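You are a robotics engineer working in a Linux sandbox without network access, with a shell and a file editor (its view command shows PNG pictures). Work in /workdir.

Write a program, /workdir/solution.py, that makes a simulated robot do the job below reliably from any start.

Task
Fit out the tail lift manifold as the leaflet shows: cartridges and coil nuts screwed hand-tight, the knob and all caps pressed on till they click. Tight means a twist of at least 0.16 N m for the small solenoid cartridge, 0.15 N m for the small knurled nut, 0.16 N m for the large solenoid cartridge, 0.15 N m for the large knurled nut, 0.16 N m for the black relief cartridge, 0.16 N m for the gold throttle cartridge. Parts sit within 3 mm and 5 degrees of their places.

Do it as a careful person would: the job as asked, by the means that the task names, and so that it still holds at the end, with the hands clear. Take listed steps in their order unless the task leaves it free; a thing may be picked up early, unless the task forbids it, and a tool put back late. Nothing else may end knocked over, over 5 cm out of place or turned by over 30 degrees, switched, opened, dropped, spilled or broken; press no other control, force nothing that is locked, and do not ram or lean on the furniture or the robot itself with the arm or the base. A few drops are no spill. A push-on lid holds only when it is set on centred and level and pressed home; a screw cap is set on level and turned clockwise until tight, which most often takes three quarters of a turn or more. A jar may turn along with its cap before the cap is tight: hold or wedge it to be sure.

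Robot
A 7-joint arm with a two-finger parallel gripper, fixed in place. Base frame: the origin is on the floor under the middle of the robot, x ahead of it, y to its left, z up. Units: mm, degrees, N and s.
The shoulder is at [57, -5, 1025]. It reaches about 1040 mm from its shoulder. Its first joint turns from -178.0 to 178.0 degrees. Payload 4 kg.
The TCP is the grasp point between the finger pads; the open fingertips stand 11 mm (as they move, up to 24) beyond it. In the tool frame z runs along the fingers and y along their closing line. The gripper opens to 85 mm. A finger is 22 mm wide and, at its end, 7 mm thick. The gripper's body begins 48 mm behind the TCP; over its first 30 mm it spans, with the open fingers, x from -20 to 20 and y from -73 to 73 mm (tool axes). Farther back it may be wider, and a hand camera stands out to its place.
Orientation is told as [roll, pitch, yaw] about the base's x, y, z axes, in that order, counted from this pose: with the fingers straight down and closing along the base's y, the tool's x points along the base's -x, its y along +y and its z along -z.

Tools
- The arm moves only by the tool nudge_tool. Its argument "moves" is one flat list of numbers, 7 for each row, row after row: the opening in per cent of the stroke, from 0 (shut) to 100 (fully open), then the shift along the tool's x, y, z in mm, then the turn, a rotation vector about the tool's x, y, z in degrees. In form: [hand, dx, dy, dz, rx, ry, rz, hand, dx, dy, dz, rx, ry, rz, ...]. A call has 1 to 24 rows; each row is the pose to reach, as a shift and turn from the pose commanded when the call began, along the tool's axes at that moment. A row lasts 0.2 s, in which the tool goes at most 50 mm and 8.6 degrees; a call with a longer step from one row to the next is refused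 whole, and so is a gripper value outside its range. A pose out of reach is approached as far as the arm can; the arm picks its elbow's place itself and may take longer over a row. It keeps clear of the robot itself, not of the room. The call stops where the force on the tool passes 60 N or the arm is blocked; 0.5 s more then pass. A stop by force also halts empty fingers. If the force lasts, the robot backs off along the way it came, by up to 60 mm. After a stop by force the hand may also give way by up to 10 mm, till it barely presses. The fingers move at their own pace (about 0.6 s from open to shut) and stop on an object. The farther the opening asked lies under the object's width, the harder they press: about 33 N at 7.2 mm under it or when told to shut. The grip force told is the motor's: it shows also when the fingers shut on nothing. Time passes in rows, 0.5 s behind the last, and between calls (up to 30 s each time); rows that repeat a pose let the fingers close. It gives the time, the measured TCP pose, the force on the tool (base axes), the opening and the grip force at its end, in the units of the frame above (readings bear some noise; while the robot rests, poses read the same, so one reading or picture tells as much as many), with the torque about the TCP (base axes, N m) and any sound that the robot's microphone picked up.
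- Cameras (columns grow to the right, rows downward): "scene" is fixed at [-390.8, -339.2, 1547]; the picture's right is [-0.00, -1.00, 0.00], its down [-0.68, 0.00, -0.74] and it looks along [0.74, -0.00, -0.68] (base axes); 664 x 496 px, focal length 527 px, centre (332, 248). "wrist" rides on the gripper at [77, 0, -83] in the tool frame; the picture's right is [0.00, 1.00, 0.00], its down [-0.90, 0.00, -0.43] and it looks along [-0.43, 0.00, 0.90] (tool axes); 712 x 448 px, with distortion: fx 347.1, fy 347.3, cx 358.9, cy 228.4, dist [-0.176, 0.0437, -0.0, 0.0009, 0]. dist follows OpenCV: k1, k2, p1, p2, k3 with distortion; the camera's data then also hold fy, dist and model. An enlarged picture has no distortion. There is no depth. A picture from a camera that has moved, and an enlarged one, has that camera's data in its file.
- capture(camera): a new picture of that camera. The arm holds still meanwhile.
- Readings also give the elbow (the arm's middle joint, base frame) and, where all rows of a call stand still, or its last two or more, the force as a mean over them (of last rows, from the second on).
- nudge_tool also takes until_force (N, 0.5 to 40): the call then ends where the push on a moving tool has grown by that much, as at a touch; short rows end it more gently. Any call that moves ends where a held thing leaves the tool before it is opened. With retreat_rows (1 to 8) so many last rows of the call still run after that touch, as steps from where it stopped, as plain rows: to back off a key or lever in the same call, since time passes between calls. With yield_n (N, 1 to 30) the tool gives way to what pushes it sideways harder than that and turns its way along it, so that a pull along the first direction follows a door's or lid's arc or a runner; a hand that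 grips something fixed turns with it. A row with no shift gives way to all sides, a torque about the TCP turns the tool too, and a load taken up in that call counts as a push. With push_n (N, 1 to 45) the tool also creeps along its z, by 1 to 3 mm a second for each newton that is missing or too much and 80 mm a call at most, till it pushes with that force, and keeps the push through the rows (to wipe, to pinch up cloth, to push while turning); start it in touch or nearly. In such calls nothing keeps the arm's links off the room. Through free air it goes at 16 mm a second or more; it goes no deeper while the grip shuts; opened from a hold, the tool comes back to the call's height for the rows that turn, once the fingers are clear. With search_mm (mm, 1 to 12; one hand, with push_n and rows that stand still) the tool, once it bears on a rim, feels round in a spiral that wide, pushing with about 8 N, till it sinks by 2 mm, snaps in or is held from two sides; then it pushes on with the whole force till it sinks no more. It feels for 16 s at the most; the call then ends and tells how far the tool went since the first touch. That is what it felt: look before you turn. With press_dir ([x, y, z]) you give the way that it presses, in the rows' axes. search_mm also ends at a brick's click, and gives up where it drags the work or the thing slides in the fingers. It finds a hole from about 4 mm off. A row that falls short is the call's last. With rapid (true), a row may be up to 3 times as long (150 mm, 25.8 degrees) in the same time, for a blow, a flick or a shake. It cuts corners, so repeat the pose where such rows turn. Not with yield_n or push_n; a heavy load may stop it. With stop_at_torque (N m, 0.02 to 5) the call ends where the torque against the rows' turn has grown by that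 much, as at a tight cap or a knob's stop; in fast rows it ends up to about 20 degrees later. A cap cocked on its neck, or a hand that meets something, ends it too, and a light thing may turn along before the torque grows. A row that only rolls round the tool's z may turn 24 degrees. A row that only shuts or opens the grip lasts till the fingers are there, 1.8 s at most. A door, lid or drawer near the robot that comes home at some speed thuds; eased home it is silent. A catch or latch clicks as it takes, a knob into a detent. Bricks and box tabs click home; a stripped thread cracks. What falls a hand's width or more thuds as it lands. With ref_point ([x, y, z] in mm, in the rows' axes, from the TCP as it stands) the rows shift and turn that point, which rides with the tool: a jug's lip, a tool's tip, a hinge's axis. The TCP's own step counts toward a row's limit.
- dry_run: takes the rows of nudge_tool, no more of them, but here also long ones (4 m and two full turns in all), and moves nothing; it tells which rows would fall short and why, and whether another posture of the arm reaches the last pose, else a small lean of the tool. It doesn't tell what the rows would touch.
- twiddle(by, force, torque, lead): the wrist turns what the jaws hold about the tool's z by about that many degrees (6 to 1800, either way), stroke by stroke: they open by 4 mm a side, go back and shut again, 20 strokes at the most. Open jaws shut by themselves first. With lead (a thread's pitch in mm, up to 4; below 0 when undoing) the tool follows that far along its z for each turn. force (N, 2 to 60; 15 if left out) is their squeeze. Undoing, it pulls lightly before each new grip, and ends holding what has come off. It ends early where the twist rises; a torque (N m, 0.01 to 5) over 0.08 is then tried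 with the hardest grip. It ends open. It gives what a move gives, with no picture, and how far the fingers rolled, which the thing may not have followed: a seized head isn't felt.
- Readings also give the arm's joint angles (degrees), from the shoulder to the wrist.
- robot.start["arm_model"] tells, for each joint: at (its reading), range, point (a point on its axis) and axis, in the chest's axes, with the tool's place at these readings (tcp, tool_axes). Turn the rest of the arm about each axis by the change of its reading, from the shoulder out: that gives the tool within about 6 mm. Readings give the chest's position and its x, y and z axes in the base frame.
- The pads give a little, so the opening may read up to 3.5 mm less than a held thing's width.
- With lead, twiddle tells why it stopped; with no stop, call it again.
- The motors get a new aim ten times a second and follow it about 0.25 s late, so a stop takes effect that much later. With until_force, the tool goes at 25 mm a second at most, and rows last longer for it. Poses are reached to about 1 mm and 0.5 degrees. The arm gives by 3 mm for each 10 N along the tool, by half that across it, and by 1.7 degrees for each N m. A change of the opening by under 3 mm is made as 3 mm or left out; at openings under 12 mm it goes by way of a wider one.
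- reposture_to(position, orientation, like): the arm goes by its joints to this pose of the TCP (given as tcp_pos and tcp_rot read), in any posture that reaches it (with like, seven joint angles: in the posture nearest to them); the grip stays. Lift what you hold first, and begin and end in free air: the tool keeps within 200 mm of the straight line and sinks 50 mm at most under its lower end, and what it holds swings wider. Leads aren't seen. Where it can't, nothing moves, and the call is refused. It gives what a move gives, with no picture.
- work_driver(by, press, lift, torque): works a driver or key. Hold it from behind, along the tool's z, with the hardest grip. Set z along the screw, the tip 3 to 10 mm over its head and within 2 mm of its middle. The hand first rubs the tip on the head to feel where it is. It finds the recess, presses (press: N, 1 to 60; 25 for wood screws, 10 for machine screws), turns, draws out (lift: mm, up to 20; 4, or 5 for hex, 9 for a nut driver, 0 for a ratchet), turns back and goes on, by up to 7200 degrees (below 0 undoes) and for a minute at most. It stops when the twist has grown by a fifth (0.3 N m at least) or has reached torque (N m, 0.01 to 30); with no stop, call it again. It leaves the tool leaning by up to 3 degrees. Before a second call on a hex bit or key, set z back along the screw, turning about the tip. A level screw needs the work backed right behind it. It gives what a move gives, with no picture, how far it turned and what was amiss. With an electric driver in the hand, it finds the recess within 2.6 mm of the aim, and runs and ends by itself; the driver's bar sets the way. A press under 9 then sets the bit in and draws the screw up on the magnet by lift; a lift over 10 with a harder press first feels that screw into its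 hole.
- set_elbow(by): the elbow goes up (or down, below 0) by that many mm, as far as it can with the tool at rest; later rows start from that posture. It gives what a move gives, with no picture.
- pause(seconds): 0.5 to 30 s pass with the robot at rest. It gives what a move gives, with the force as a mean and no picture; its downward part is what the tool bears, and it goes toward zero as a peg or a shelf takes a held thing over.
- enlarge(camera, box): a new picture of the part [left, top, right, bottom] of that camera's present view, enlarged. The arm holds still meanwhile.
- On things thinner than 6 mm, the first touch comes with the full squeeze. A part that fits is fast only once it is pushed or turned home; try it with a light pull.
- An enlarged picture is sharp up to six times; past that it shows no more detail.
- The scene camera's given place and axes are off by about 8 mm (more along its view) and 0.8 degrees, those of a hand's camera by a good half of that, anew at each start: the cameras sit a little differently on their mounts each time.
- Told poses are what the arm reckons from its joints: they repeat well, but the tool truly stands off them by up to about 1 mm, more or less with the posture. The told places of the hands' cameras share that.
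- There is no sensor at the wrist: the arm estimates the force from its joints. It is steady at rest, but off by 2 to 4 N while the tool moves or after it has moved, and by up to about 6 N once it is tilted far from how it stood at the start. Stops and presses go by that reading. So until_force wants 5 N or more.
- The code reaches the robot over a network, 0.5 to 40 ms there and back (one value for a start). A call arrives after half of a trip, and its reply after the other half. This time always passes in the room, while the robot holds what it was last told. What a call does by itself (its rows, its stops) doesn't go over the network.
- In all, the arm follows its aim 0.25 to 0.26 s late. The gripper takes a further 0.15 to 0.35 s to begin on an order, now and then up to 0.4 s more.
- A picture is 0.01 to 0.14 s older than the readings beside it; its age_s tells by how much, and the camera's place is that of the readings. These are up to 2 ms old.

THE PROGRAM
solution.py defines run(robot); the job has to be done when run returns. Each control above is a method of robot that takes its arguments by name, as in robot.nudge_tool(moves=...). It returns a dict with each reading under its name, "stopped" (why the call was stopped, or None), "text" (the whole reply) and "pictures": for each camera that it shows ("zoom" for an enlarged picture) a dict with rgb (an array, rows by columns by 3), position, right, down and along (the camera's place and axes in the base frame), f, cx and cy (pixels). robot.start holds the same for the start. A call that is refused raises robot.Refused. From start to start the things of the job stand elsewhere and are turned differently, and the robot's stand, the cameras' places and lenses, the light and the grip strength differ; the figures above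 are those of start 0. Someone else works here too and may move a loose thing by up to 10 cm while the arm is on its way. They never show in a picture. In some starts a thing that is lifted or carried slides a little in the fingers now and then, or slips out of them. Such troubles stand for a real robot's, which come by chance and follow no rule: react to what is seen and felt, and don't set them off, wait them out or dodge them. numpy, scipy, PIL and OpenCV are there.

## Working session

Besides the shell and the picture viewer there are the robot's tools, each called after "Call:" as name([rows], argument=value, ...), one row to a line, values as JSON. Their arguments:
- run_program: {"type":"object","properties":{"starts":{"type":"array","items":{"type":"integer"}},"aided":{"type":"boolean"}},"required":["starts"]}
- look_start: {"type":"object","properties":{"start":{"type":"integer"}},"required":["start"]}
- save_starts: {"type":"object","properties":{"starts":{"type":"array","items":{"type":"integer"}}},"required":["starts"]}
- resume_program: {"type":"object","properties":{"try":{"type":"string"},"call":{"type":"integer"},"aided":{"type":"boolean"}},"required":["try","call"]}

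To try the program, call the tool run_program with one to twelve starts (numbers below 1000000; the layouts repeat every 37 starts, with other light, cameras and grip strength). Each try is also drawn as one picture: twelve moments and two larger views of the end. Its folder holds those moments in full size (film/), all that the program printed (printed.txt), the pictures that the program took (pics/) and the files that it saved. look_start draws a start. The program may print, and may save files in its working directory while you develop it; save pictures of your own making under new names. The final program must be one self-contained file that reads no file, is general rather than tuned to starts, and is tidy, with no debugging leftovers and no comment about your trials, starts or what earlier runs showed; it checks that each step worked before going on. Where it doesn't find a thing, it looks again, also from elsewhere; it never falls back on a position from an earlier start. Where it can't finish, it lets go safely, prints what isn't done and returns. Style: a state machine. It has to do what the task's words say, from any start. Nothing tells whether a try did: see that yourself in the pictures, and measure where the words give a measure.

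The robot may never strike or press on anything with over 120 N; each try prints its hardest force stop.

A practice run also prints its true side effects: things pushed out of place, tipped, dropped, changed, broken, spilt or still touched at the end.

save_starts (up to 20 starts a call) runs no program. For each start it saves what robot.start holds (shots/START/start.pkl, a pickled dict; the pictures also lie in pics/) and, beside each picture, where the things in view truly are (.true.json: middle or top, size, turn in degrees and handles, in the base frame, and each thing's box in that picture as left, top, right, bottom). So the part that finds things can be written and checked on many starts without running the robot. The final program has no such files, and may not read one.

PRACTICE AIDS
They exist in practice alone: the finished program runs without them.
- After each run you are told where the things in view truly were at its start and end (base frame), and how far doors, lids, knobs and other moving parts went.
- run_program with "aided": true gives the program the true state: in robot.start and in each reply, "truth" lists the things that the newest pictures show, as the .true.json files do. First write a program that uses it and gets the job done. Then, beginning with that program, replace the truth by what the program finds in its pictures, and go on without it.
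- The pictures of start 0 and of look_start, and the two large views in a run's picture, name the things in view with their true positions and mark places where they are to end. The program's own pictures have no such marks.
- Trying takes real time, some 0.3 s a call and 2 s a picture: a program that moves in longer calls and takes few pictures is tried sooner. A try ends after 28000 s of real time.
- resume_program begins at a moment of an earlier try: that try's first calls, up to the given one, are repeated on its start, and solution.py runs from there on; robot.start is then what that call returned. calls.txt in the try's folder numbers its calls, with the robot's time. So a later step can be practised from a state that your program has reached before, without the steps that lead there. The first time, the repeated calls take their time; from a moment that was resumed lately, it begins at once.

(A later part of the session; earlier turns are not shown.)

View /workdir/tmp/ends032.png

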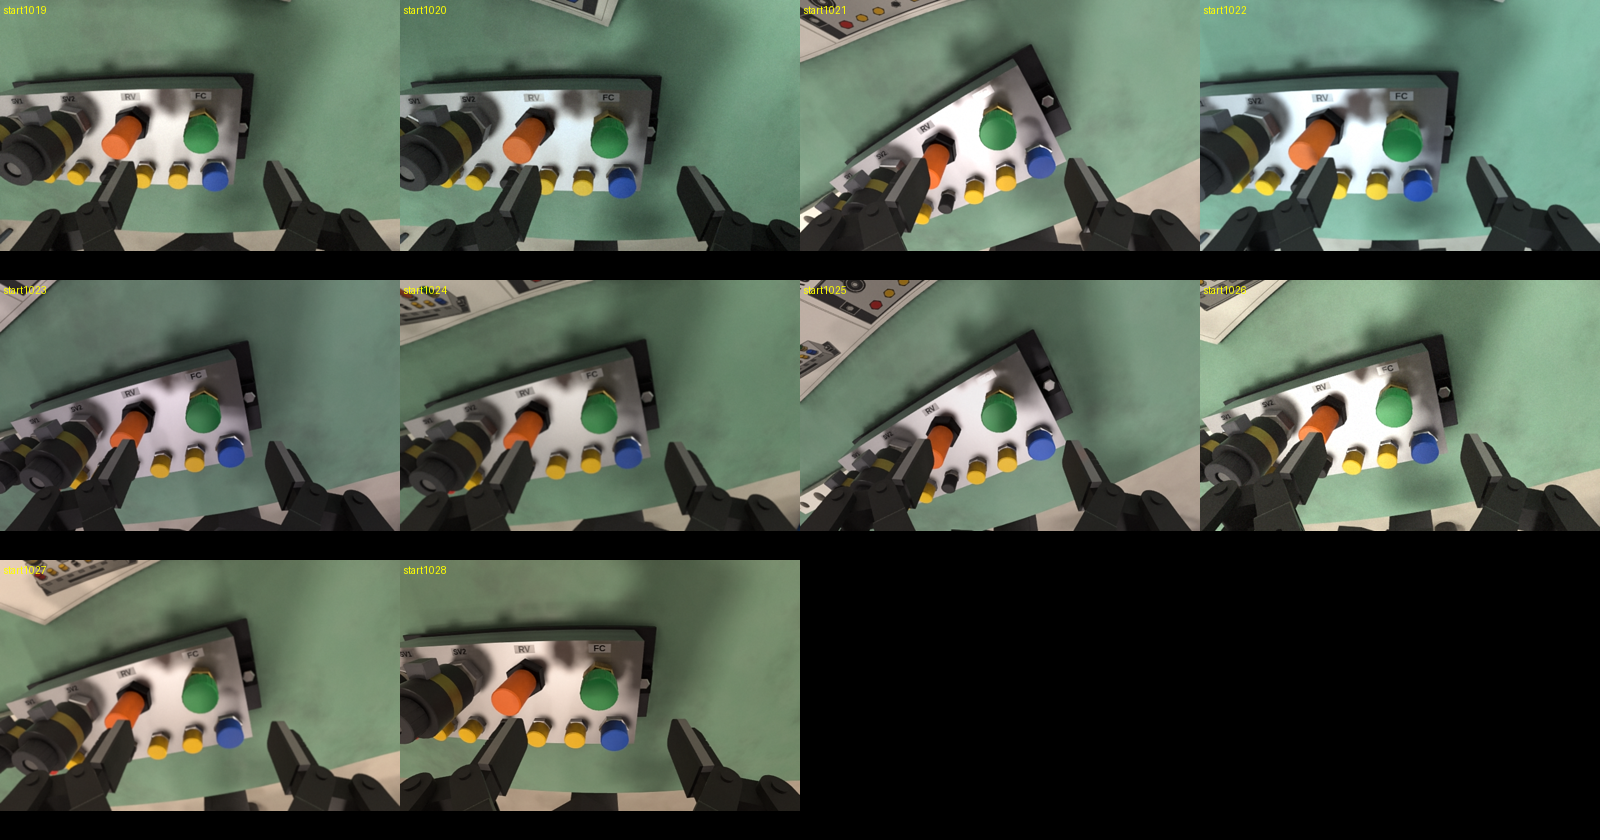

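```bash
cd /workdir && cat src/a_base.py src/d_arm.py
```

```text
"""Fit out the tail lift manifold in the order of its leaflet.

Lengths are in mm, angles in degrees, forces in N and torques in N m.  A pose is a 4 x 4 matrix in the base
frame.  A part's own frame has z along its axis and its origin at the end that goes on first.  The manifold's
frame lies in the middle of its top face, x from port P to port T and y towards the leaflet.
"""
from dataclasses import dataclass
from functools import cached_property, lru_cache
from itertools import product

import cv2
import numpy as np
from scipy.ndimage import gaussian_filter1d
from scipy.optimize import linear_sum_assignment
from scipy.sparse import coo_matrix
from scipy.sparse.csgraph import dijkstra
from scipy.spatial import ConvexHull, cKDTree
from scipy.spatial.transform import Rotation

UP = np.array([0., 0., 1.])


class Fault(Exception):
    """A piece of the work did not come off."""


# ---------------------------------------------------------------- poses

def rot(axis, angle):
    return Rotation.from_euler(axis, angle, degrees=True).as_matrix()


def pose(position=(0, 0, 0), axes=np.eye(3)):
    out = np.eye(4)
    out[:3, :3], out[:3, 3] = axes, position
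    return out


def twist(six):
    """The pose for a shift and a rotation vector."""
    return pose(six[:3], Rotation.from_rotvec(six[3:6], degrees=True).as_matrix())


def untwist(frame):
    return np.r_[frame[:3, 3], Rotation.from_matrix(frame[:3, :3]).as_rotvec(degrees=True)]


def inverse(frame):
    return pose(-frame[:3, :3].T @ frame[:3, 3], frame[:3, :3].T)


def carry(frame, points):
    return np.asarray(points, float) @ frame[:3, :3].T + frame[:3, 3]


def shifted(frame, shift):
    return pose(frame[:3, 3] + shift, frame[:3, :3])


def spun(angle):
    return pose(axes=rot('z', angle))


def unit(vector):
    return vector / (np.linalg.norm(vector, axis=-1, keepdims=True) + 1e-12)


def heading(vector):
    return float(np.degrees(np.arctan2(vector[1], vector[0])))


def wrap(angle):
    return (angle + 180) % 360 - 180


def tilt_of(frame):
    return float(np.degrees(np.arccos(np.clip(frame[2, 2], -1, 1))))


def downward(yaw, lean=0.):
    """Tool axes: fingers down, turned by yaw, then leant about their closing line (above 0: camera side up)."""
    return rot('z', yaw) @ np.diag([-1., 1., -1.]) @ rot('y', lean)


def circle(radius, z=0., count=24, centre=(0, 0)):
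    angle = np.linspace(0, 2 * np.pi, count, endpoint=False)
    return np.c_[centre[0] + radius * np.cos(angle), centre[1] + radius * np.sin(angle), np.full(count, float(z))]


# ---------------------------------------------------------------- the arm

FULL = 85.
WRIST = 309.
SPAN = (262., 718.)


def tip(width):
    """How far the fingertips stand beyond the TCP at that opening."""
    return 24.4 - 57.15 * (1 - np.sqrt(1 - ((min(width, FULL) / 2 - 6) / 57.15) ** 2))


@lru_cache(None)
def hand(width):
    """Boxes round the gripper, its camera and the wrist as rows of low and high corners, for y >= 0."""
    inner, end = width / 2, tip(width)
    widest = 62 + .13 * width
    return np.array([
        [-11, inner, end - 6, 11, inner + 7, end],
        [-11, inner, end - 39, 11, inner + 13.5, end - 6],
        [-15, inner, end - 45, 15, inner + 26, end - 39],
        [-15, inner, end - 58, 15, inner + 33, end - 44],
        [-19, min(inner, .6 * inner + 4), -64, 19, (inner + 35 + widest) / 2, end - 55],
        [-21, 0, -97, 21, widest, -47.5],
        [-39, 0, -150, 39, 40, -94],
        [-56, 0, -123, -28, 19, -78],
        [58, 0, -120, 99, 16, -76],
        [35, 0, -126, 62, 8, -104],
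        [30, 0, -172, 82, 51, -126],
        [-46, 0, -WRIST - 46, 46, 46, -150]], float)


@lru_cache(None)
def fingers(width):
    """What hides the view of the wrist camera."""
    return Shape([box(b[0::3], sorted(side * (b[1::3] + (-.5, 0))), b[2::3], 'print')
                  for b in hand(width)[:5] for side in (1, -1)] + [box((-17, 17), (-60, 60), (-90, -50), 'print')])


class Chain:
    """The arm's kinematics, for many postures at once."""

    def __init__(self, start):
        model, chest = start['arm_model'], pose(start['chest position'], np.array(start['chest axes']).T)
        self.at, self.limits = np.array(model['at']), np.array(model['range'])
        self.points, self.axes = carry(chest, model['point']), unit(np.array(model['axis']) @ chest[:3, :3].T)
        self.tool = chest @ pose(model['tcp'], np.array(model['tool_axes']).T)
        self.skew = np.cross(np.eye(3), self.axes[:, None])
        self.shoulder = self.points[1]

    def forward(self, joints):
        """Tool poses, and each joint's point and axis."""
        angles = np.radians(np.atleast_2d(joints) - self.at)[..., None, None]
        turns = np.eye(3) + np.sin(angles) * self.skew + (1 - np.cos(angles)) * (self.skew @ self.skew)
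        frames, points, axes = np.tile(np.eye(4), (len(turns), 1, 1)), [], []
        for index, point in enumerate(self.points):
            points.append(frames[:, :3, :3] @ point + frames[:, :3, 3])
            axes.append(frames[:, :3, :3] @ self.axes[index])
            frames[:, :3, :3] = frames[:, :3, :3] @ turns[:, index]
            frames[:, :3, 3] = points[-1] - frames[:, :3, :3] @ point
        return frames @ self.tool, np.stack(points, 1), np.stack(axes, 1)

    def solve(self, goal, seeds, steps=30):
        """The postures that the seeds lead to, and which of them reach the goal, or each its own goal."""
        joints = np.array(seeds, float)
        for _ in range(steps):
            tools, points, axes = self.forward(joints)
            turn = Rotation.from_matrix(goal[..., :3, :3] @ tools[:, :3, :3].transpose(0, 2, 1)).as_rotvec()
            error = np.c_[(goal[..., :3, 3] - tools[:, :3, 3]) / 300, turn]
            reached = np.linalg.norm(error, axis=1) < 2e-3
            if reached.all():
                break
            slope = np.concatenate([np.cross(axes, tools[:, None, :3, 3] - points) / 300, axes], 2)
            step = (slope @ np.linalg.solve(slope.transpose(0, 2, 1) @ slope + 1e-3 * np.eye(6), error[..., None]))[..., 0]
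            joints = wrap(joints + np.degrees(step * np.minimum(1, .5 / (abs(step).max(1, keepdims=True) + 1e-9))))
        return joints, reached

    def room(self, joints):
        return np.minimum(joints - self.limits[:, 0], self.limits[:, 1] - joints).min(-1)

    def plain(self, joints):
        """Whether the wrist is bent the usual way, with room to spare in all joints."""
        return self.room(joints) > 15 and joints[5] > 12 and abs(joints[4]) < 100

    def stretch(self, goals):
        """The distance from the shoulder to the wrist."""
        return np.linalg.norm(goals[..., :3, 3] - WRIST * goals[..., :3, 2] - self.shoulder, axis=-1)

    def spans(self, goals, margin=0.):
        stretch = self.stretch(goals)
        return (stretch > SPAN[0] + margin) & (stretch < SPAN[1] - margin)

    def posture(self, goal, near=None):
        """Joint angles for the goal with the elbow up and the wrist unflipped, or None."""
        wrist = goal[:3, 3] - WRIST * goal[:3, 2] - self.shoulder
        roll = wrap(heading(-goal[:3, 0] + goal[:3, 2] * goal[2, 0] / (goal[2, 2] - 1.01)) - heading(wrist) - 180)
        seeds = [[heading(wrist), 40, 0, 90, j5, j6, wrap(roll + j7)] for j5, j6, j7 in
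                 ((0, 55, 0), (0, -35, 0), (60, 55, 45), (-60, 55, -45), (60, 55, -45), (-60, 55, 45))]
        joints, reached = self.solve(goal, seeds)
        cost = 3 * np.maximum(30 - self.room(joints), 0) + abs(joints[:, 2]) + .5 * abs(joints[:, 4])
        if near is not None:
            cost += .1 * abs(joints - near).sum(1)
        cost[~reached | (self.room(joints) < 4) | (abs(joints[:, 2]) > 70) | (joints[:, 1] < -45)] = np.inf
        return joints[cost.argmin()] if np.isfinite(cost.min()) else None


def between(start, goal, shares):
    step = untwist(inverse(start) @ goal)
    return [start @ twist(step * share) for share in shares]


def sweep(first, last, least=0):
    """Postures from one to another, all joints moving together."""
    return np.linspace(first, last, 2 + max(int(abs(last - first).max() / 3), least))


def paced(path, speed, turn):
    """Poses along the path, one for each row, that start and end gently."""
    steps = np.array([untwist(inverse(a) @ b) for a, b in zip(path, path[1:])])
    rows = np.maximum(np.linalg.norm(steps[:, :3], axis=1) / (speed / 5), np.linalg.norm(steps[:, 3:], axis=1) / turn)
    clock = np.r_[0, np.cumsum(rows + 1e-6)]
    count = int(np.ceil(clock[-1]))
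    pace = np.ones(count) if speed <= 60 or clock[-1] < .4 else np.r_[.3, .7, np.ones(max(count - 2, 0)), .7, .3]
    places = np.interp(np.cumsum(pace) / pace.sum() * clock[-1], clock, np.arange(len(path)))
    legs = np.minimum(places.astype(int), len(steps) - 1)
    return [path[leg] @ twist(steps[leg] * (place - leg)) for leg, place in zip(legs, places)]


class Arm:
    """The robot's controls in terms of poses.  The aim is the pose last commanded, which rows start from."""

    def __init__(self, robot):
        self.robot, self.reply, self.chain = robot, robot.start, Chain(robot.start)
        self.aim, self.opening, self.clicked = self.tcp, FULL, False

    @property
    def tcp(self):
        axes = Rotation.from_euler('xyz', self.reply['tcp_rot'], degrees=True).as_matrix() @ downward(0)
        return pose(self.reply['tcp_pos'], axes)

    @property
    def joints(self):
        return np.array(self.reply['joint angles'])

    @property
    def width(self):
        return self.reply['width']

    @property
    def stopped(self):
        return self.reply['stopped'] or ''

    def call(self, control, aim, **arguments):
        """Work a control that should leave the arm at that aim; it comes to rest within a millimetre of it."""
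        self.reply = getattr(self.robot, control)(**arguments)
        sounds = ' '.join(line for line in self.reply['text'].split('\n') if line.startswith('heard'))
        self.clicked |= 'snap' in sounds or 'click' in sounds
        error = untwist(inverse(aim) @ self.tcp)
        near = not self.stopped and np.linalg.norm(error[:3]) < 1.5 and np.linalg.norm(error[3:]) < .5
        self.aim = aim @ twist(error * (.25 if near else 1))

    def nudge(self, poses, **options):
        rows = [(self.opening / FULL * 100, *untwist(inverse(self.aim) @ goal)) for goal in poses]
        self.call('nudge_tool', poses[-1], moves=np.ravel(rows).tolist(), **options)

    def follow(self, poses, **stops):
        """Send one pose for each row; False where the arm stopped or fell short."""
        for first in range(0, len(poses), 24):
            batch = poses[first:first + 24]
            self.nudge(batch, **stops)
            error = untwist(inverse(batch[-1]) @ self.tcp)
            if self.stopped or abs(error[:3]).max() > 14 or abs(error[3:]).max() > 4:
                return False
            if first + 24 < len(poses):
                self.aim = batch[-1]
        return True

    def line(self, goal, speed=200., hold=0, **stops):
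        return self.follow(paced([self.aim, goal], speed, 8.3) + [goal] * hold, **stops)

    def wind(self, axis, angle, pace, rise, **stops):
        """Turn the hand about an upright axis, by pace degrees a row at most, while it rises."""
        start = self.aim
        upright = start[2, 2] < -.999
        shares = middles(abs(angle), pace if upright else min(pace, 7))
        shares += shares[0]
        if upright:
            return self.follow([start @ pose((0, 0, -rise * share), rot('z', -angle * share)) for share in shares], **stops)
        return self.follow([axis @ pose((0, 0, rise * share), rot('z', angle * share)) @ inverse(axis) @ start
                            for share in shares], **stops)

    def twiddle(self, angle, torque):
        """Run what is between the fingers down its thread; gives how far the fingers have turned it."""
        self.call('twiddle', self.aim, by=angle, force=20, torque=torque, lead=LEAD)
        self.aim, self.opening = self.tcp, self.width
        return abs(self.reply['fingers rolled'])

    def stroke(self, shift, force):
        """Press down, and keep pressing while the hand shifts."""
        poses = [self.aim] * 3 + paced([self.aim, shifted(self.aim, shift)], 20, 8)
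        self.nudge(poses, push_n=force, press_dir=(-self.aim[2, :3]).tolist())
        self.aim = self.tcp

    def feel(self, width, force):
        """Push straight down and feel round for a way in."""
        self.nudge([self.aim] * 3, push_n=force, search_mm=width, press_dir=(-self.aim[2, :3]).tolist())
        self.aim = self.tcp

    def grip(self, opening):
        self.opening = float(np.clip(opening, 0, FULL))
        self.nudge([self.aim])

    def rest(self):
        self.call('pause', self.aim, seconds=.5)

    def raise_elbow(self):
        self.call('set_elbow', self.aim, by=300)

    def heave(self, height):
        """Lift the hand to a height from the shoulder alone, which works whatever the wrist's posture."""
        tools = self.chain.forward(self.joints - np.outer(np.arange(0, 60, 2), np.eye(7)[1]))[0]
        count = np.argmax(np.r_[tools[:-1, 2, 3] >= height, True])
        if count:
            self.follow(paced([self.aim, *tools[1:count + 1]], 150, 8))
        return self.tcp[2, 3] > height - 60

    def reposture(self, goal, joints):
        angles = Rotation.from_matrix(goal[:3, :3] @ downward(0)).as_euler('xyz', degrees=True)
        try:
            self.call('reposture_to', goal, position=goal[:3, 3].tolist(), orientation=angles.tolist(), like=joints.tolist())
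        except self.robot.Refused:
            return False
        return not self.stopped

    def picture(self, camera='wrist', frame=None):
        reply = self.robot.capture(camera=camera) if frame is None else self.robot.enlarge(camera=camera, box=frame)
        return next(iter(reply['pictures'].values()))
```

```bash
cd /workdir && sed -n 1,420p src/i_job.py
```

```text
# ---------------------------------------------------------------- the job

PATIENCE = 12       # faults after which a place is given up
STAMINA = 160       # states after which it is given up all the same
SHIFT = 9000        # seconds after which the whole job is


class Job:
    """The state machine: each state does a piece of the work, checks it and names the next state."""

    def __init__(self, robot):
        self.robot, self.arm = robot, Arm(robot)
        self.mount = inverse(self.arm.tcp) @ View(robot.start['pictures']['wrist']).told
        self.fix, self.gains = np.eye(4), np.ones(3)
        self.manifold = self.bench = None
        self.todo, self.skipped = list(ORDER), []
        self.part = self.hold = self.move = self.goal = self.here = self.lost = None
        self.held = self.aside = self.proof = False
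        self.spare, self.trail, self.shunned = [], [], []
        self.states = self.faults = self.looks = self.asides = self.unloads = 0

    def run(self):
        state = self.locate
        while state:
            self.states += 1
            try:
                if self.states % STAMINA == 0:
                    self.faults = max(self.faults, PATIENCE)
                    raise Fault('the work does not get on')
                state = state()
            except (Fault, self.robot.Refused, ValueError, IndexError, cv2.error) as fault:
                print(f'{self.step if self.bench and self.todo else "manifold"}: {fault}')
                state = None if state == self.finish else self.recover
        for step in dict.fromkeys(self.skipped + self.todo):
            print(f'Not done: {step}')

    @property
    def step(self):
        return self.todo[0]

    @property
    def above(self):
        """The steps already done whose parts sit on top of this one's."""
        return [step for step in self.bench.fitted if step.place == self.step.place and step.home > self.step.home]

    @property
    def lying_about(self):
        """The kinds of all the parts that are not on the manifold or in the hand."""
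        kinds = [step.kind for step in STEPS if step not in self.bench.fitted]
        if self.held:
            kinds.remove(self.part.kind)
        return kinds

    # ------------------------------------------------------------ seeing and moving

    def space(self, without=None):
        return Space(self.arm.chain, self.bench.besides(without) if self.bench else [], self.shunned)

    def view(self, picture=None):
        blocker = Thing(fingers(round(self.arm.width)), self.arm.tcp)
        return View(picture or self.arm.picture(), self.fix, self.gains, [blocker])

    def close_up(self, view, thing, margin=8.):
        """An enlarged picture of a thing that the view shows."""
        pixels = view.project(thing.cloud)
        half = (np.ptp(pixels, axis=0) / 2 + margin * view.scale(thing.middle)) / view.size
        half = view.size * np.clip(half.max(), 1 / 12, 1 / 2)
        centre = np.clip((pixels.min(0) + pixels.max(0)) / 2, half, view.size - half)
        return self.view(self.arm.picture(frame=[int(value) for value in (*(centre - half), *(centre + half))]))

    def go(self, goal):
        """Bring the hand, and what it holds, through free air to a pose."""
        space, arm = self.space(), self.arm
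        load = carry(inverse(self.hold.tool), self.part.shape.cloud[::3]) if self.held else None
        width, speed = max(arm.width, arm.opening), 100 if self.held else 235
        if not self.held and abs(arm.joints[2]) > 40:
            arm.raise_elbow()
        path = (self.held and space.low_route(arm.tcp, arm.joints, goal, width, load, self.bench.top)
                or space.route(arm.tcp, arm.joints, goal, width, load))
        if path and arm.follow(paced(path, speed, 8.2) + [goal]):
            return
        self.check_load()
        if path and 'force' in arm.stopped:
            raise Fault('the hand met something on its way')
        high = space.raised(goal, max(BENCH + 400 - goal[2, 3], 0))
        joints = arm.chain.posture(high)
        path = (joints is not None and arm.heave(BENCH + 400) and arm.reposture(high, joints)
                and space.route(arm.tcp, arm.joints, goal, width, load))
        if not (path and arm.follow(paced(path, speed, 8.2) + [goal])):
            self.check_load()
            self.shunned.append(goal)
            raise Fault('the arm finds no way there')

    def check_load(self):
        if self.held and self.arm.width < self.hold.least - 5:
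            self.held, self.part.frame = False, self.arm.tcp @ inverse(self.hold.tool)
            raise self.lose('has slipped out of the fingers')

    def lose(self, how):
        """The fault of a part whose place is no longer known."""
        self.bench.tumbled.add(self.part.kind)
        self.lost, self.bench.loose = self.part, [thing for thing in self.bench.loose if thing is not self.part]
        return Fault(f'the {self.part.kind.name} {how}')

    def look_at(self, point, ways, distance, across=None):
        """A picture of a point from the first of these directions that the arm can take, or None."""
        space, chain = self.space(), self.arm.chain
        for way in ways:
            flat = unit(np.cross(UP, point - chain.shoulder)) if across is None else across
            for turn in (0, 45, -45, 90, -90, 180) if across is None else (0,):
                right = unit(np.cross(np.cross(way, rot('z', turn) @ -flat), way))
                camera = pose(point + distance * way, np.c_[right, np.cross(-way, right), -way])
                tool = camera @ inverse(self.mount)
                free = lowest(tool, FULL) > 50 and chain.spans(tool, 10) and space.gap(tool, self.arm.opening) > 15
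                joints = chain.posture(tool) if free else None
                if joints is not None and (across is not None or chain.plain(joints)):
                    self.go(tool)
                    self.arm.rest()
                    return self.view()
        return None

    def overlook(self, point, across=None, distance=400.):
        """A picture of the bench round a point, from as straight above as the arm can."""
        inward = unit((self.arm.chain.shoulder - point) * (1, 1, 0))
        return self.look_at(point, [unit(UP + inward * slope) for slope in np.arange(0, 1.3, .12)], distance, across)

    def overview(self, rows):
        spots = [(x, y, -HEIGHT) for index, y in enumerate(rows) for x in (-420, -220, 0, 200, 380)[::(-1) ** index]]
        views = [self.overlook(carry(self.manifold, spot), -self.manifold[:3, 0]) for spot in spots]
        return [view for view in views if view]

    def sighted(self, view):
        """The manifold's pose as this picture has it; as it was surveyed, where the picture shows too little of it."""
        others = [thing for thing in self.bench.besides(self.bench.block) if thing is not self.bench.plate]
        if self.held:
            others.append(Thing(self.part.shape, self.arm.tcp @ inverse(self.hold.tool)))
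        pivot = self.step.seat(self.manifold, 0)
        block, share = fit(self.bench.block, [view], (1, 1, 1, .05, .05, .1), (2.5, 1.5, 1), others, pivot)
        return block.frame if share > .3 else self.manifold

    # ------------------------------------------------------------ setting up

    def locate(self):
        """Find the manifold and bring the arm into a plain posture over it."""
        arm, pictures = self.arm, [self.robot.start['pictures'][name] for name in ('scene', 'wrist')]
        arm.grip(FULL)
        for azimuth in (0, -50, 50, -100, 100, None):
            guess = next((frame for frame in (find_manifold(View(p)) for p in pictures) if frame is not None), None)
            if guess is not None:
                axes = downward(heading(guess[:3, 1]) + 180, 21)
                station = pose(carry(guess, (0, 40, 350)) - axes @ self.mount[:3, 3], axes)
                if self.swing_to(station):
                    self.manifold = find_manifold(View(arm.picture()))
                    if self.manifold is not None:
                        return self.survey
            if azimuth is not None:
                self.swing_to(pose(arm.chain.shoulder + rot('z', azimuth) @ (450, 0, 60), downward(azimuth + 180, 21)))
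                pictures = [arm.picture('scene'), arm.picture()]
        print('The manifold is not to be found.')
        return self.finish

    def swing_to(self, tool):
        joints = self.arm.chain.posture(tool)
        arrived = joints is not None and self.arm.reposture(tool, joints)
        self.arm.rest()
        return arrived

    def survey(self):
        """Look over the bench, measure the camera's mount on the manifold and find the parts."""
        self.bench, self.fix, self.gains = None, np.eye(4), np.ones(3)
        views = self.overview((-130, 40))
        self.gains = balance(views)
        views = [view.corrected(self.fix, self.gains) for view in views]
        self.bench = self.furnish(views)
        near, yaw = [], heading(self.manifold[:3, 1]) + 180
        for x, z, rolls in ((90, 70, (-90, 0, 90)), (0, 135, (130, 0, -130)), (-90, 70, (-90, 0, 90))):
            for roll in rolls:
                tool = pose(carry(self.manifold, (x, -10, z)), downward(yaw + roll))
                if self.arm.chain.spans(tool) and self.arm.chain.posture(tool) is not None:
                    self.go(tool)
                    self.arm.rest()
                    near.append(self.view())
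        nipples = [Thing(shape, self.manifold) for shape in NIPPLES]
        self.fix, self.manifold, agreement = calibrate(near, self.manifold, nipples, BENCH + HEIGHT)
        if agreement < .5:
            self.bench = None
            raise Fault('the pictures of the manifold do not agree')
        views, near = ([view.corrected(self.fix, self.gains) for view in group] for group in (views, near))
        self.bench = self.furnish(views)
        self.bench.update(views, self.lying_about)
        if len(self.bench.loose) < len(STEPS):
            self.bench.update(near, self.lying_about)
        return self.choose

    def furnish(self, views):
        leaflet = find_leaflet(views, self.manifold)
        if leaflet is None:
            leaflet = find_leaflet(self.overview((160,)), self.manifold)
        if leaflet is None:
            self.bench = None
            raise Fault('the leaflet, which the arm has to keep clear of, is not to be found')
        return Bench(self.manifold, leaflet, bench_top(views, self.manifold))

    # ------------------------------------------------------------ fetching a part

    def choose(self):
        if not self.todo or self.arm.reply['time_s'] > SHIFT:
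            return self.finish
        if self.step in self.bench.fitted:
            return self.inspect
        parts = [thing for thing in self.bench.loose if thing.kind is self.step.kind]
        if self.lost or not parts:
            return self.seek
        space, self.aside = self.space(), False
        parts = [thing for thing in parts if thing.bottom > LEVELS[-1] - 5] or parts
        for self.part in sorted(parts, key=lambda thing: np.linalg.norm(thing.middle - self.arm.tcp[:3, 3])):
            if self.plan(space):
                return self.approach
        return self.make_room

    def seek(self):
        """Look for a missing part: where it was lost, over the bench, on the manifold and along the bench's edges."""
        lost, self.lost = self.lost, None
        kind = lost.kind if lost else self.step.kind

        def found(views=()):
            views = [view for view in views if view]
            if views:
                self.bench.update(views, self.lying_about, any_way=True)
            return sum(thing.kind is kind for thing in self.bench.loose) >= self.lying_about.count(kind)

        if found():
            return self.choose
        self.arm.grip(FULL)
        due, place = kind is self.step.kind, self.step.seat(self.manifold, 0)[:2, 3]
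        if lost and due and np.linalg.norm(lost.middle[:2] - place) < 25 and self.landed():
            return self.inspect
        if lost:
            spots = np.r_[lost.middle[:2], BENCH] + circle(70, 0, 2) @ self.manifold[:3, :3].T
            if found([self.overlook(spot, distance=330) for spot in spots]):
                return self.choose
        if found(self.overview((30,))):
            return self.choose
        sides = ((-330, 0), (-180, 0), (-90, -90), (90, -90), (180, 0), (90, 90), (-90, 90))
        views = [self.overlook(carry(self.manifold, (*side, -HEIGHT)), distance=260) for side in sides]
        if not found(views):
            charts = [Chart(view, self.bench.top, self.bench.besides(None)) for view in views if view]
            self.bench.loose += filter(None, [rummage(charts, kind, self.bench)])
        if found() or found(self.overview((-120, 200))):
            return self.choose
        if due and self.landed():
            return self.inspect
        self.faults += 2
        raise Fault(f'the {kind.name} is not to be found')

    def landed(self):
        """Whether a part that was lost has come to rest on its place."""
        step = self.step
        part = Thing(step.kind.shape, step.seat(self.manifold, step.rests), step.kind)
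        if self.gauge_closely(part) is None:
            return False
        self.bench.fitted[step], self.proof = part, False
        return True

    def seats(self, manifold, height):
        spins = (0,) if self.step.kind.family == 'coil' else range(0, 360, 15)
        return [self.step.seat(manifold, height) @ spun(spin) for spin in spins]

    def destination(self, space, hold, least):
        """The move that sets the part, so held, on its place or else aside on the bench."""
        step = self.step
        if self.aside:
            return space.set_down(hold, self.spare, HOVER, least)
        return space.set_down(hold, self.seats(self.manifold, step.rests), step.meets + 12 - step.rests, least)

    def plan(self, space):
        """Choose how to take the part so that it can also be set down; False where there is no way."""
        after, known = self.space(without=self.part), {}

        def onward(way, hold):
            key = hold if self.part.kind.family == 'coil' or self.aside else way
            if key not in known:
                known[key] = self.destination(after, hold, 1.5)
            return known[key] and known[key].cost

        self.move = space.pick_up(self.part, self.mount, self.spare if self.aside else self.seats(self.manifold, 0), onward)
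        return bool(self.move) and (self.aside or self.move.cost < 60 + 12 * self.faults)

    def plan_aside(self):
        """Choose how to bring the part to a free spot of the bench; False where there is no way."""
        space, self.aside, kind = self.space(), True, self.part.kind
        for tilt in (TOPPLING, 180) if tilt_of(self.part.frame) > 135 and 0 in kind.stable else kind.stable:
            self.spare = self.spare_poses(tilt)
            if self.plan(space):
                return True
        return False

    def make_room(self):
        """The part cannot go straight to its place: set it aside first, or else push it into the open."""
        aside = self.asides < 4 and self.plan_aside()
        self.faults += .5 if aside else .2
        if self.faults > PATIENCE:
            raise Fault('the part lies where the hand cannot take it')
        return self.approach if aside else self.shove

    def clear_round(self):
        """Set aside one of the parts that hem this one in."""
        hemmed, tree = self.part, cKDTree(self.part.cloud)
        gaps = {thing: tree.query(thing.cloud)[0].min() for thing in self.bench.loose if thing is not hemmed}
        for self.part in sorted(gaps, key=gaps.get):
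            if gaps[self.part] < 45 and self.plan_aside():
                return self.approach
        self.part = hemmed
        raise self.lose('lies where the hand cannot get at it')

    def shove(self):
        """Push the part along the bench with the shut fingertips."""
        arm, part = self.arm, self.part
        repeats = sum(np.linalg.norm(part.middle - spot) < 12 for spot in self.trail)
        found = self.space(without=part).way_out(part, self.bench.top, repeats % 4 * 2)
        if not found:
            return self.clear_round
        move, shift, on_top = found
        self.asides = 0
        arm.opening = FULL
        self.go(move.above(HOVER))
        arm.rest()
        before = part.middle
        self.bench.update([self.view()], self.lying_about)
        if part not in self.bench.loose or np.linalg.norm(part.middle - before) > 4:
            return self.choose
        self.trail.append(before)
        arm.grip(0)
        if arm.line(move.above(8), 25, until_force=8) and arm.line(move.above(-8 * on_top), 7, until_force=6) != on_top:
            if on_top:
                arm.stroke(shift, 10)
            else:
                arm.line(shifted(arm.aim, shift), 20, until_force=12)
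            part.frame = shifted(part.frame, .9 * (arm.tcp - move.tool)[:3, 3] * (1, 1, 0))
        arm.line(shifted(arm.aim, HOVER * UP), 60)
        arm.grip(FULL)
        self.bench.update([self.view()], self.lying_about, any_way=True)
        return self.choose

    def spare_poses(self, tilt):
        """Poses for the part on a free spot of the bench within easy reach."""
        spots = carry(self.manifold, list(product(range(-500, 501, 20), range(-300, 301, 20), (10 - HEIGHT,))))
        outward = spots - self.arm.chain.shoulder
        room = np.minimum(self.space(without=self.part).tree.query(spots)[0], -1.3 * beyond(self.bench.top, spots))
        best = (np.minimum(room, 110) - np.maximum(abs(np.hypot(*outward[:, :2].T) - 540) - 70, 0) / 2
                - np.linalg.norm(spots - self.part.middle, axis=1) / 40
                - 200 * (self.bench.level_at(spots) != BENCH)).argmax()
        turns = range(0, 360, 15) if tilt % 180 == 0 else heading(outward[best]) + np.arange(90, 271, 30)
        frames = [self.part.kind.resting(*spots[best, :2], BENCH, tilt, turn).frame for turn in turns]
        if tilt % 180 and self.part.kind.family != 'coil':
            frames = [frame @ spun(spin) for frame in frames for spin in range(0, 360, 30)]
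        return frames

    def approach(self):
        """Hover over the part and see whether it is still where, and what, it was taken for."""
        part, arm, move = self.part, self.arm, self.move
        if part.kind.family == 'cap' and not part.sure:
            return self.examine
        arm.opening = min(move.opening + 30, FULL)
        self.go(move.above(HOVER))
        arm.rest()
        view, before = self.view(), part.frame
        self.bench.update([view], self.lying_about)
        if part not in self.bench.loose:
            raise self.lose('is no longer there')
        others = self.bench.besides(part)
        charts = [Chart(picture, self.bench.top, others) for picture in (view, self.close_up(view, part, 14))]
        closer, share = settle(resolve(part, charts, others, True)[0], [charts[1].view], others, (1, .7))
        if share < .3:
            raise self.lose('is not what lies there')
        turned = closer.frame[:3, 2] @ before[:3, 2] < -.7 and part.kind.family != 'cartridge'
        part.frame = (flipped(closer) if turned else closer).frame
        tool, change = part.frame @ move.hold.tool, untwist(inverse(before) @ part.frame)
        part.sure &= tilt_of(twist(change)) < 30
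        lift = max(FLOOR - lowest(tool, move.hold.width), 0)
        move.tool = shifted(tool, lift * UP)
        if (abs(change[:3]).max() < 15 and abs(change[3:]).max() < 8 and lift < 1.5
                and (part.sure or part.kind.family != 'cap') and self.space().entry(move.tool, (move.opening,), HOVER, .3)):
            return self.take
        self.looks += 1
        if self.looks > 4:
            raise Fault(f'the pose of the {part.kind.name} stays unclear')
        return self.approach if self.plan(self.space()) else self.choose

    def examine(self):
        """See which end of a cap is the open one."""
        part = self.part
        others, axis = self.bench.besides(part), part.frame[:3, 2]
        if 45 < tilt_of(part.frame) < 135:
            ways = [unit(UP + slope * side * rot('z', turn) @ axis)
                    for slope in (.8, .55) for turn in (0, 25, -25) for side in (1, -1)]
        else:
            ways = [unit(UP + point) for radius in (.01, .3, .6) for point in circle(radius, 0, 6)]
        rims = carry(part.frame, np.r_[circle(part.kind.girth, 0), circle(part.kind.girth, part.kind.length)])
        ways.sort(key=lambda way: np.any([other.shape.hides(other.frame, part.middle + 200 * way, rims)
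                                          for other in others], 0).sum() // 4)
        view = self.look_at(part.middle, ways[self.looks % 3:], 200)
        if view:
            self.bench.update([view], self.lying_about)
        if not view or part not in self.bench.loose:
            raise self.lose('is not to be seen')
        close = self.close_up(view, part)
        charts = [Chart(picture, self.bench.top, others) for picture in (view, close)]
        part.frame = resolve(part, charts, others, True)[0].frame
        eye = carry(inverse(part.frame), view.eye)
        mouth = hollow(close, part, others)
        if (mouth > .5) != (eye[2] < 0):
            part.frame = flipped(part).frame
        self.looks += 1
        part.sure = abs(unit(eye)[2]) > .38 and abs(mouth - .5) > .15 or self.looks > 2
        return self.choose

    def take(self):
```

```bash
cd /workdir && sed -n 420,802p src/i_job.py
```

```text
    def take(self):
        """Go down round the part, shut the fingers on it and lift it."""
        part, arm, move = self.part, self.arm, self.move
        self.asides += self.aside
        arm.grip(move.opening)
        if not (arm.follow(paced([arm.aim, move.above(HOVER - 1), move.above(36)], 100, 8))
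                and arm.line(move.above(3), 25, until_force=8)):
            raise self.lose('has something in its way')
        view, others, shift = self.view(), self.bench.besides(part), np.zeros(3)
        if view.shows(part.cloud, others).mean() > .6:
            seen, share = settle(part, [view], others, (2, 1))
            if share < .25:
                raise self.lose('is not between the fingers')
            shift = ((seen.middle - part.middle) * (1, 1, 0)).clip(-2, 2)
        arm.line(shifted(move.tool, shift), 10, hold=1, until_force=7)
        arm.grip(0)
        self.hold = Hold(inverse(shifted(part.frame, shift)) @ arm.tcp, move.hold.least, move.hold.width)
        if not (self.hold.fits(arm.width) and arm.line(shifted(arm.aim, 8 * upward(move.tool)), 25, until_force=20)):
            arm.grip(move.opening)
            raise self.lose('does not come up with the fingers')
        self.bench.loose.remove(part)
        self.held, self.unloads = True, 0
        arm.line(move.above(25), 60)
        self.check_load()
        return self.carry_over

    def measure_hold(self, view):
        """See how the part now sits in the fingers; False where it is not to be made out."""
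        tcp, kind = self.arm.tcp, self.part.kind
        guess = Thing(kind.shape, tcp @ inverse(self.hold.tool), kind)
        close, pivot = self.close_up(view, guess, 12), tcp @ pose((0, 0, tip(self.hold.width) - 6))
        best = (guess, 0)
        for reach, swing in ((1.5, 0), (4, 0), (9, 0), *product((5,), (10, -10, 20, -20, 30, -30, 42, -42))):
            seen = Thing(kind.shape, pivot @ pose(axes=rot('y', swing)) @ inverse(pivot) @ guess.frame, kind)
            spread = reach / 1.5
            seen, _ = fit(seen, [close], (spread, .7, spread, .3, 1.5 * spread, .3), (reach, reach / 2, 1), (), pivot)
            if kind.family == 'coil':
                seen = plugged(seen, [close], (), 9)
            elif kind.family == 'cartridge':
                turned = [Thing(kind.shape, seen.frame @ spun(spin), kind) for spin in (0, 20, -20)]
                seen, _ = max((fit(thing, [close], (.1, .1, .1, 0, 0, 5), (2, 1), (), seen.frame) for thing in turned),
                              key=lambda result: result[1])
            best = max(best, fit(seen, [close], (.7, .5, .7, .3, 1, .3), (.6, .4), (), pivot), key=lambda result: result[1])
            if best[1] > .75 - abs(swing) / 200:
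                break
        if best[1] < .66 - .06 * min(self.faults, 5):
            return False
        self.hold = Hold(inverse(best[0].frame) @ tcp, self.hold.least, self.hold.width)
        return True

    def carry_over(self):
        """Carry the part over its place and line it up there by eye."""
        arm, space = self.arm, self.space()
        self.move = self.destination(space, self.hold, -.5)
        if not self.move:
            raise Fault('the part cannot be set down as it is held')
        self.go(shifted(self.move.tool, (HOVER / 2 if self.aside else self.step.meets + 14 - self.step.rests) * UP))
        arm.rest()
        self.check_load()
        view, self.goal = self.view(), self.move.tool @ inverse(self.hold.tool)
        self.part.sure = self.measure_hold(view)
        slide = untwist(inverse(self.move.tool) @ self.goal @ self.hold.tool)
        if np.linalg.norm(slide[3:]) > 7 and self.looks < 3:
            self.looks += 1
            return self.carry_over
        if self.aside:
            return self.put_aside
        if not self.part.sure:
            raise Fault('the part is not to be made out in the fingers')
        if space.gap(self.goal @ self.hold.tool, self.hold.width) < -.5:
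            raise Fault('the part has slid too far in the fingers')
        self.here = self.sighted(view)
        self.goal = self.here @ inverse(self.manifold) @ self.goal
        return self.set_on

    def put_aside(self):
        """Lower the part till it touches the bench, and let it go."""
        arm, part, tool = self.arm, self.part, self.goal @ self.hold.tool
        if arm.line(shifted(tool, 6 * UP), 20, until_force=7):
            arm.line(shifted(tool, -14 * UP), 7, until_force=6)
        self.check_load()
        part.frame = self.goal
        if abs(tilt_of(self.goal) - TOPPLING) < 5:
            part.frame = part.kind.resting(*part.middle[:2], BENCH, 90, heading(self.goal[:3, 2])).frame
        self.let_go(self.move.opening, HOVER)
        if not part.sure:
            raise self.lose('was put down as it hung in the fingers')
        part.sure, self.looks = False, 0
        self.bench.loose.append(part)
        return self.choose

    def let_go(self, opening, rise):
        arm = self.arm
        arm.grip(opening)
        self.held = False
        start, way = arm.aim, upward(arm.aim)
        arm.follow(paced([start, shifted(start, 15 * way)], 50, 8)
                   + paced([shifted(start, 15 * way), shifted(start, max(rise, 20) * way)], 150, 8))

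    # ------------------------------------------------------------ fitting it

    def height(self):
        """How high over the block the lower end of the part between the fingers is."""
        return (inverse(self.here) @ self.arm.tcp @ inverse(self.hold.tool))[2, 3]

    def set_on(self):
        """Lower the part on to its place; where it lands on a rim, feel for the way in."""
        arm, step = self.arm, self.step
        is_cap = step.kind.family == 'cap'
        down = step.rests + (7 if is_cap else 2)

        def tool_at(height):
            return shifted(self.goal @ self.hold.tool, (height - step.rests) * UP)

        def astray():
            return np.linalg.norm((arm.tcp - tool_at(0))[:2, 3]) > 4.5

        arm.clicked = False
        arm.line(tool_at(step.meets + 4), 40, hold=1)
        arm.line(tool_at(step.rests - 2.5), 10, until_force=7)
        for _ in range(2):
            self.check_load()
            if self.height() > down and not astray():
                arm.feel(3, 10)
        self.check_load()
        if astray() or self.height() > (down if is_cap or step.twist else step.meets - 12):
            arm.line(shifted(arm.aim, (step.meets + 14 - self.height()) * UP), 40)
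            self.check_load()
            self.faults += 1
            if int(self.faults) % 3:
                return self.carry_over
            raise Fault('the part does not go on')
        if is_cap and not arm.clicked:
            arm.line(tool_at(step.rests - 6), 6, until_force=16)
        height = max(self.height(), step.home)
        self.proof = arm.clicked if is_cap else not step.twist and height < down
        self.bench.fitted[step] = Thing(step.kind.shape, shifted(
            self.manifold @ inverse(self.here) @ self.goal, (height - step.rests) * UP), step.kind)
        self.let_go(self.move.opening, step.kind.length + height - arm.tcp[2, 3] + self.here[2, 3] + 45)
        if step.twist:
            return self.try_thread if step.kind.family == 'nut' else self.screw
        return self.press if is_cap and not self.proof else self.inspect

    def try_thread(self):
        """A nut that has sunk home without taking any twist has missed its thread: it is the wrong way up."""
        part = self.bench.fitted[self.step]
        self.open_wide()
        offset = self.gauge(part, self.view())
        if offset is None or offset[2] > 2.5:
            return self.screw
        part.frame = flipped(part).frame
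        self.faults += 1
        return self.take_off

    def take_off(self):
        """Count a part that does not sit right among the loose ones again."""
        self.part = self.bench.fitted.pop(self.step)
        self.part.sure = True
        self.bench.loose.append(self.part)
        return self.choose

    def open_wide(self):
        self.arm.grip(FULL if self.space().gap(self.arm.tcp, FULL) > 5 else self.arm.opening)

    def press(self):
        """Press the part with the shut fingertips till it clicks."""
        arm, step, part = self.arm, self.step, self.bench.fitted[self.step]
        move = self.space(without=part).set_down(TIPS, self.seats(self.manifold, step.home + step.kind.length), 40, 0)
        if not move:
            raise Fault('the hand cannot get at the part to press it')
        proud = part.frame[2, 3] - self.manifold[2, 3] - step.home
        self.go(shifted(move.tool, (proud + 30) * UP))
        arm.grip(0)
        arm.clicked = False
        if arm.line(shifted(move.tool, (proud + 4) * UP), 25, until_force=8):
            arm.line(shifted(move.tool, -14 * UP), 6, until_force=min(34 + 3 * self.faults, 40))
        self.proof |= arm.clicked
        arm.line(shifted(arm.aim, 45 * UP), 100)
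        return self.inspect

    def straddle(self, part, band, leans, shortest, longest, lead=1.):
        """Bring the open fingers down round a band of a part on its place.

        Gives the opening and the angle through which the hand is free to turn; that share of it lies clockwise."""
        arm, step, space = self.arm, self.step, self.space(without=part)
        low, high, least, sided = band
        width, seat = least * (1.155 if sided else 1), step.seat(self.manifold, step.home)
        opening, reach = width + 9, min(high - low - 3, 24)
        for lean in leans:
            tool = pose((0, 0, high - reach + abs(lean) / 6.3), downward(0, lean)) @ pose((0, 0, -tip(width)))
            self.hold = Hold(tool, least, width)
            first, last = space.arc(seat, self.hold, opening, longest)
            if last - first >= shortest and hand_gap(tool, width + 4, part.shape.cloud) > .5:
                break
        else:
            raise Fault('the hand has no room to turn the part')

        def tool_at(manifold, rise):
            height = part.frame[2, 3] - self.manifold[2, 3] + rise
            return step.seat(manifold, height) @ spun(first + lead * (last - first)) @ self.hold.tool

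        arm.opening = opening + 20
        self.go(tool_at(self.manifold, step.kind.length - high + reach + 12 + 15 * len(self.above)))
        arm.rest()
        self.here = self.sighted(self.view())
        arm.grip(opening)
        if not (arm.line(tool_at(self.here, reach + 4), 40)
                and arm.line(tool_at(self.here, 0), 15, hold=1, until_force=8)):
            raise Fault('the fingers met something on the way down')
        return opening, last - first

    def leave(self, part, opening):
        """Note how far down the part has come, and take the fingers off it."""
        step = self.step
        part.frame = step.seat(self.manifold, max(self.height(), step.home))
        self.let_go(opening, step.kind.length - self.hold.tool[2, 3] + 40 + 15 * len(self.above))

    def wind_back(self, start):
        """Turn the open hand anticlockwise round the part to a pose that it started from."""
        angle = (20 - heading((self.arm.tcp[:3, :3] @ start[:3, :3].T)[:, 0])) % 360 - 20
        if angle > 1:
            self.arm.wind(self.step.seat(self.here, 0), angle, 24, 0)
        self.arm.line(start, 20)

    def screw(self):
        """Run the part down its thread, by its stem where it has a long one."""
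        arm, step, part = self.arm, self.step, self.bench.fitted[self.step]
        opening, _ = self.straddle(part, step.kind.bands[-1] if step.kind.length > 100 else step.kind.head, (0,), 120, 240)
        start, left, turned, down = arm.aim, self.height() - step.home, 0., False
        while not down and turned < 360 * (left + 2) / LEAD:
            turned += max(arm.twiddle(720, .2), 90)
            down, empty = bool(arm.stopped), arm.width < 3
            self.wind_back(shifted(start, -min(LEAD * turned / 360, left) * UP))
        self.leave(part, opening)
        return self.tighten if down and not empty else self.inspect

    def tighten(self):
        """Turn the part by its head, in slow strokes, till two in a row are stopped by the twist."""
        arm, step, part = self.arm, self.step, self.bench.fitted[self.step]
        opening, stroke = self.straddle(part, step.kind.head, (0, 25, -25, 32, -32), 40, 80)
        seat, start, stops = step.seat(self.here, 0), arm.aim, 0
        for _ in range(12):
            arm.grip(0)
            width = arm.width
            if not self.hold.fits(width):
                break
            arm.wind(seat, -stroke, 2.5, -LEAD * stroke / 360, stop_at_torque=step.twist)
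            stops = stops + 1 if 'torque' in arm.stopped else 0
            angle = -heading((arm.tcp[:3, :3] @ start[:3, :3].T)[:, 0])
            arm.grip(opening)
            if stops == 2 or self.height() < step.home - 2:
                break
            start = shifted(start, -LEAD * angle / 360 * UP)
            self.wind_back(start)
        self.proof = stops == 2
        self.leave(part, opening)
        return self.try_thread if step.kind.family == 'nut' and not self.proof and self.hold.fits(width) else self.inspect

    def align(self):
        """Turn a coil on its stem till its plug points to the leaflet; a nut on it is tried again afterwards."""
        arm, step, part = self.arm, self.step, self.bench.fitted[self.step]
        angle = -heading((inverse(self.manifold) @ part.frame)[:3, 0])
        opening, arc = self.straddle(part, (step.kind.length / 2 + 8, *step.kind.head[1:]), (0, 15, -15), 30, 60, .5)
        arm.grip(0)
        arm.wind(step.seat(self.here, 0), np.clip(angle, -arc / 2, arc / 2), 1, 0, stop_at_torque=.25)
        self.leave(part, opening)
        self.todo[1:1] = [nut for nut in self.above if nut not in self.todo]
        self.proof = False
        return self.inspect

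    def gauge(self, part, view):
        """How far a picture shows the part off its home, as a shift and a turn; None where it does not show it."""
        step, others = self.step, self.bench.besides(part)
        home = step.seat(self.sighted(view), step.home)
        proud = part.frame[2, 3] - self.manifold[2, 3] - step.home
        guesses = [Thing(part.shape, home @ pose((0, 0, lift)) @ spun(spin), part.kind)
                   for lift in {0, 3, 6, 10, round(proud)}
                   for spin in ((0, 20, 40) if part.kind.family == 'cartridge' else (0,))]
        close = self.close_up(view, Thing(part.shape, shifted(home, proud / 2 * UP)), 10 + abs(proud) / 2)
        seen, share = max((fit(guess, [close], (.4, .4, 1.5, 1, 1, 5), (2, 1, .6), others, guess.frame) for guess in guesses),
                          key=lambda result: result[1] - (result[0].frame[2, 3] - home[2, 3]) / 200)
        if part.kind.family == 'coil':
            seen = flanked(plugged(seen, [close], others, 180), close)
            seen, share = fit(seen, [close], (.4, .4, .4, 0, 0, 0), (1, .6), others)
        # From above, the bare hexagon of a cartridge looks much like the spacer that belongs on it.
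        if share < (.3 + .58 * unit(view.eye - seen.middle)[2] if part.kind.family == 'spacer' else .55):
            return None
        offset = inverse(home) @ seen.frame
        part.frame = step.seat(self.manifold, step.home) @ offset
        return np.r_[offset[:3, 3], tilt_of(offset), heading(offset[:3, 0]) * (part.kind.family == 'coil')]

    def gauge_closely(self, part):
        """Gauge a part from where it shows best, or else from elsewhere."""
        from_above = part.kind.family == 'coil'
        for slopes in ((-.15, 0, .15, .3, .5), (.3, .5, -.3)) if from_above else ((1, .6, .3), (.3, 0, .6)):
            ways = [self.manifold[:3, :3] @ unit(rot('z', turn) @ (0, -slope, 1))
                    for slope in slopes for turn in (0, 30, -30, 60, -60)]
            view = self.look_at(part.middle, ways, 190)
            offset = view and self.gauge(part, view)
            if offset is not None:
                return offset
        return None

    def inspect(self):
        """See that the part sits home, from the side where there is doubt; if it does not, work on it again."""
        step, part = self.step, self.bench.fitted[self.step]
        family = part.kind.family

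        def seated(offset):
            return offset is not None and (abs(offset) < (2, 2, 4.5 if family == 'coil' else 2, 4, 3.5)).all()

        self.open_wide()
        offset = None if family == 'coil' else self.gauge(part, self.view())
        if not (seated(offset) and self.proof):
            closer = self.gauge_closely(part)
            offset = offset if closer is None else closer
        if (seated(offset) and family in ('spacer', 'coil')
                or self.proof and (offset is None or seated(offset) or self.faults > PATIENCE / 2)):
            part.frame = step.seat(self.manifold, step.home) @ spun(heading((inverse(self.manifold) @ part.frame)[:3, 0]))
            self.move_on(self.todo[1:])
            return self.choose
        self.faults += 1
        if family == 'coil' and offset is not None and seated(offset * (1, 1, 1, 1, .05)) and self.faults < 5:
            return self.align
        if self.above:
            print(f'{step}: it may not sit quite right')
            self.move_on(self.todo[1:])
            return self.choose
        if self.faults > PATIENCE:
            raise Fault('the part does not go home')
        if offset is None:
            self.part = self.bench.fitted.pop(step)
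            raise self.lose('is not on its place')
        if step.twist and (self.proof or offset[2] < step.rests - step.home - 1.5):
            return self.screw if offset[2] > 1 else self.tighten
        if family == 'cap' and (self.proof or offset[3] < 6 and self.faults < 3):
            return self.press
        return self.take_off

    # ------------------------------------------------------------ trouble, and the end

    def recover(self):
        """Get clear after a fault and try again; give up a place after too many."""
        self.faults, self.looks = self.faults + 1, 0
        if self.held:
            return self.unload
        if self.faults > PATIENCE:
            if not (self.bench and self.todo):
                return self.finish
            self.skipped += [step for step in self.todo if step.place == self.step.place]
            self.move_on([step for step in self.todo if step not in self.skipped])
        self.rise(max(70 - lowest(self.arm.tcp, self.arm.width), 30))
        return self.choose if self.bench else self.locate

    def move_on(self, todo):
        self.todo, self.trail, self.shunned = todo, [], []
        self.states = self.faults = self.looks = self.asides = 0

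    def rise(self, height):
        self.arm.line(self.space().raised(self.arm.aim, height), 80)

    def unload(self):
        """Find a spot on the bench for a part that cannot go to its place as it is held."""
        space, self.aside, tilts = self.space(), True, self.part.kind.stable
        tilts += (TOPPLING, 180) * (0 in tilts)
        self.unloads += 1
        for lift, tilt in product((0, 5, 12), tilts) if self.unloads < 4 else ():
            self.spare = [shifted(frame, lift * UP) for frame in self.spare_poses(tilt)]
            if self.destination(space, self.hold, -.5):
                return self.carry_over
        self.held = False
        self.arm.line(shifted(self.arm.aim, (BENCH - self.arm.aim[2, 3]) * UP), 12, until_force=6)
        self.part.frame = self.arm.tcp @ inverse(self.hold.tool)
        self.let_go(self.hold.width + 10, HOVER)
        raise self.lose('had to be put down where it was')

    def finish(self):
        """Take the hand clear."""
        self.rise(100)


def run(robot):
    Job(robot).run()
```

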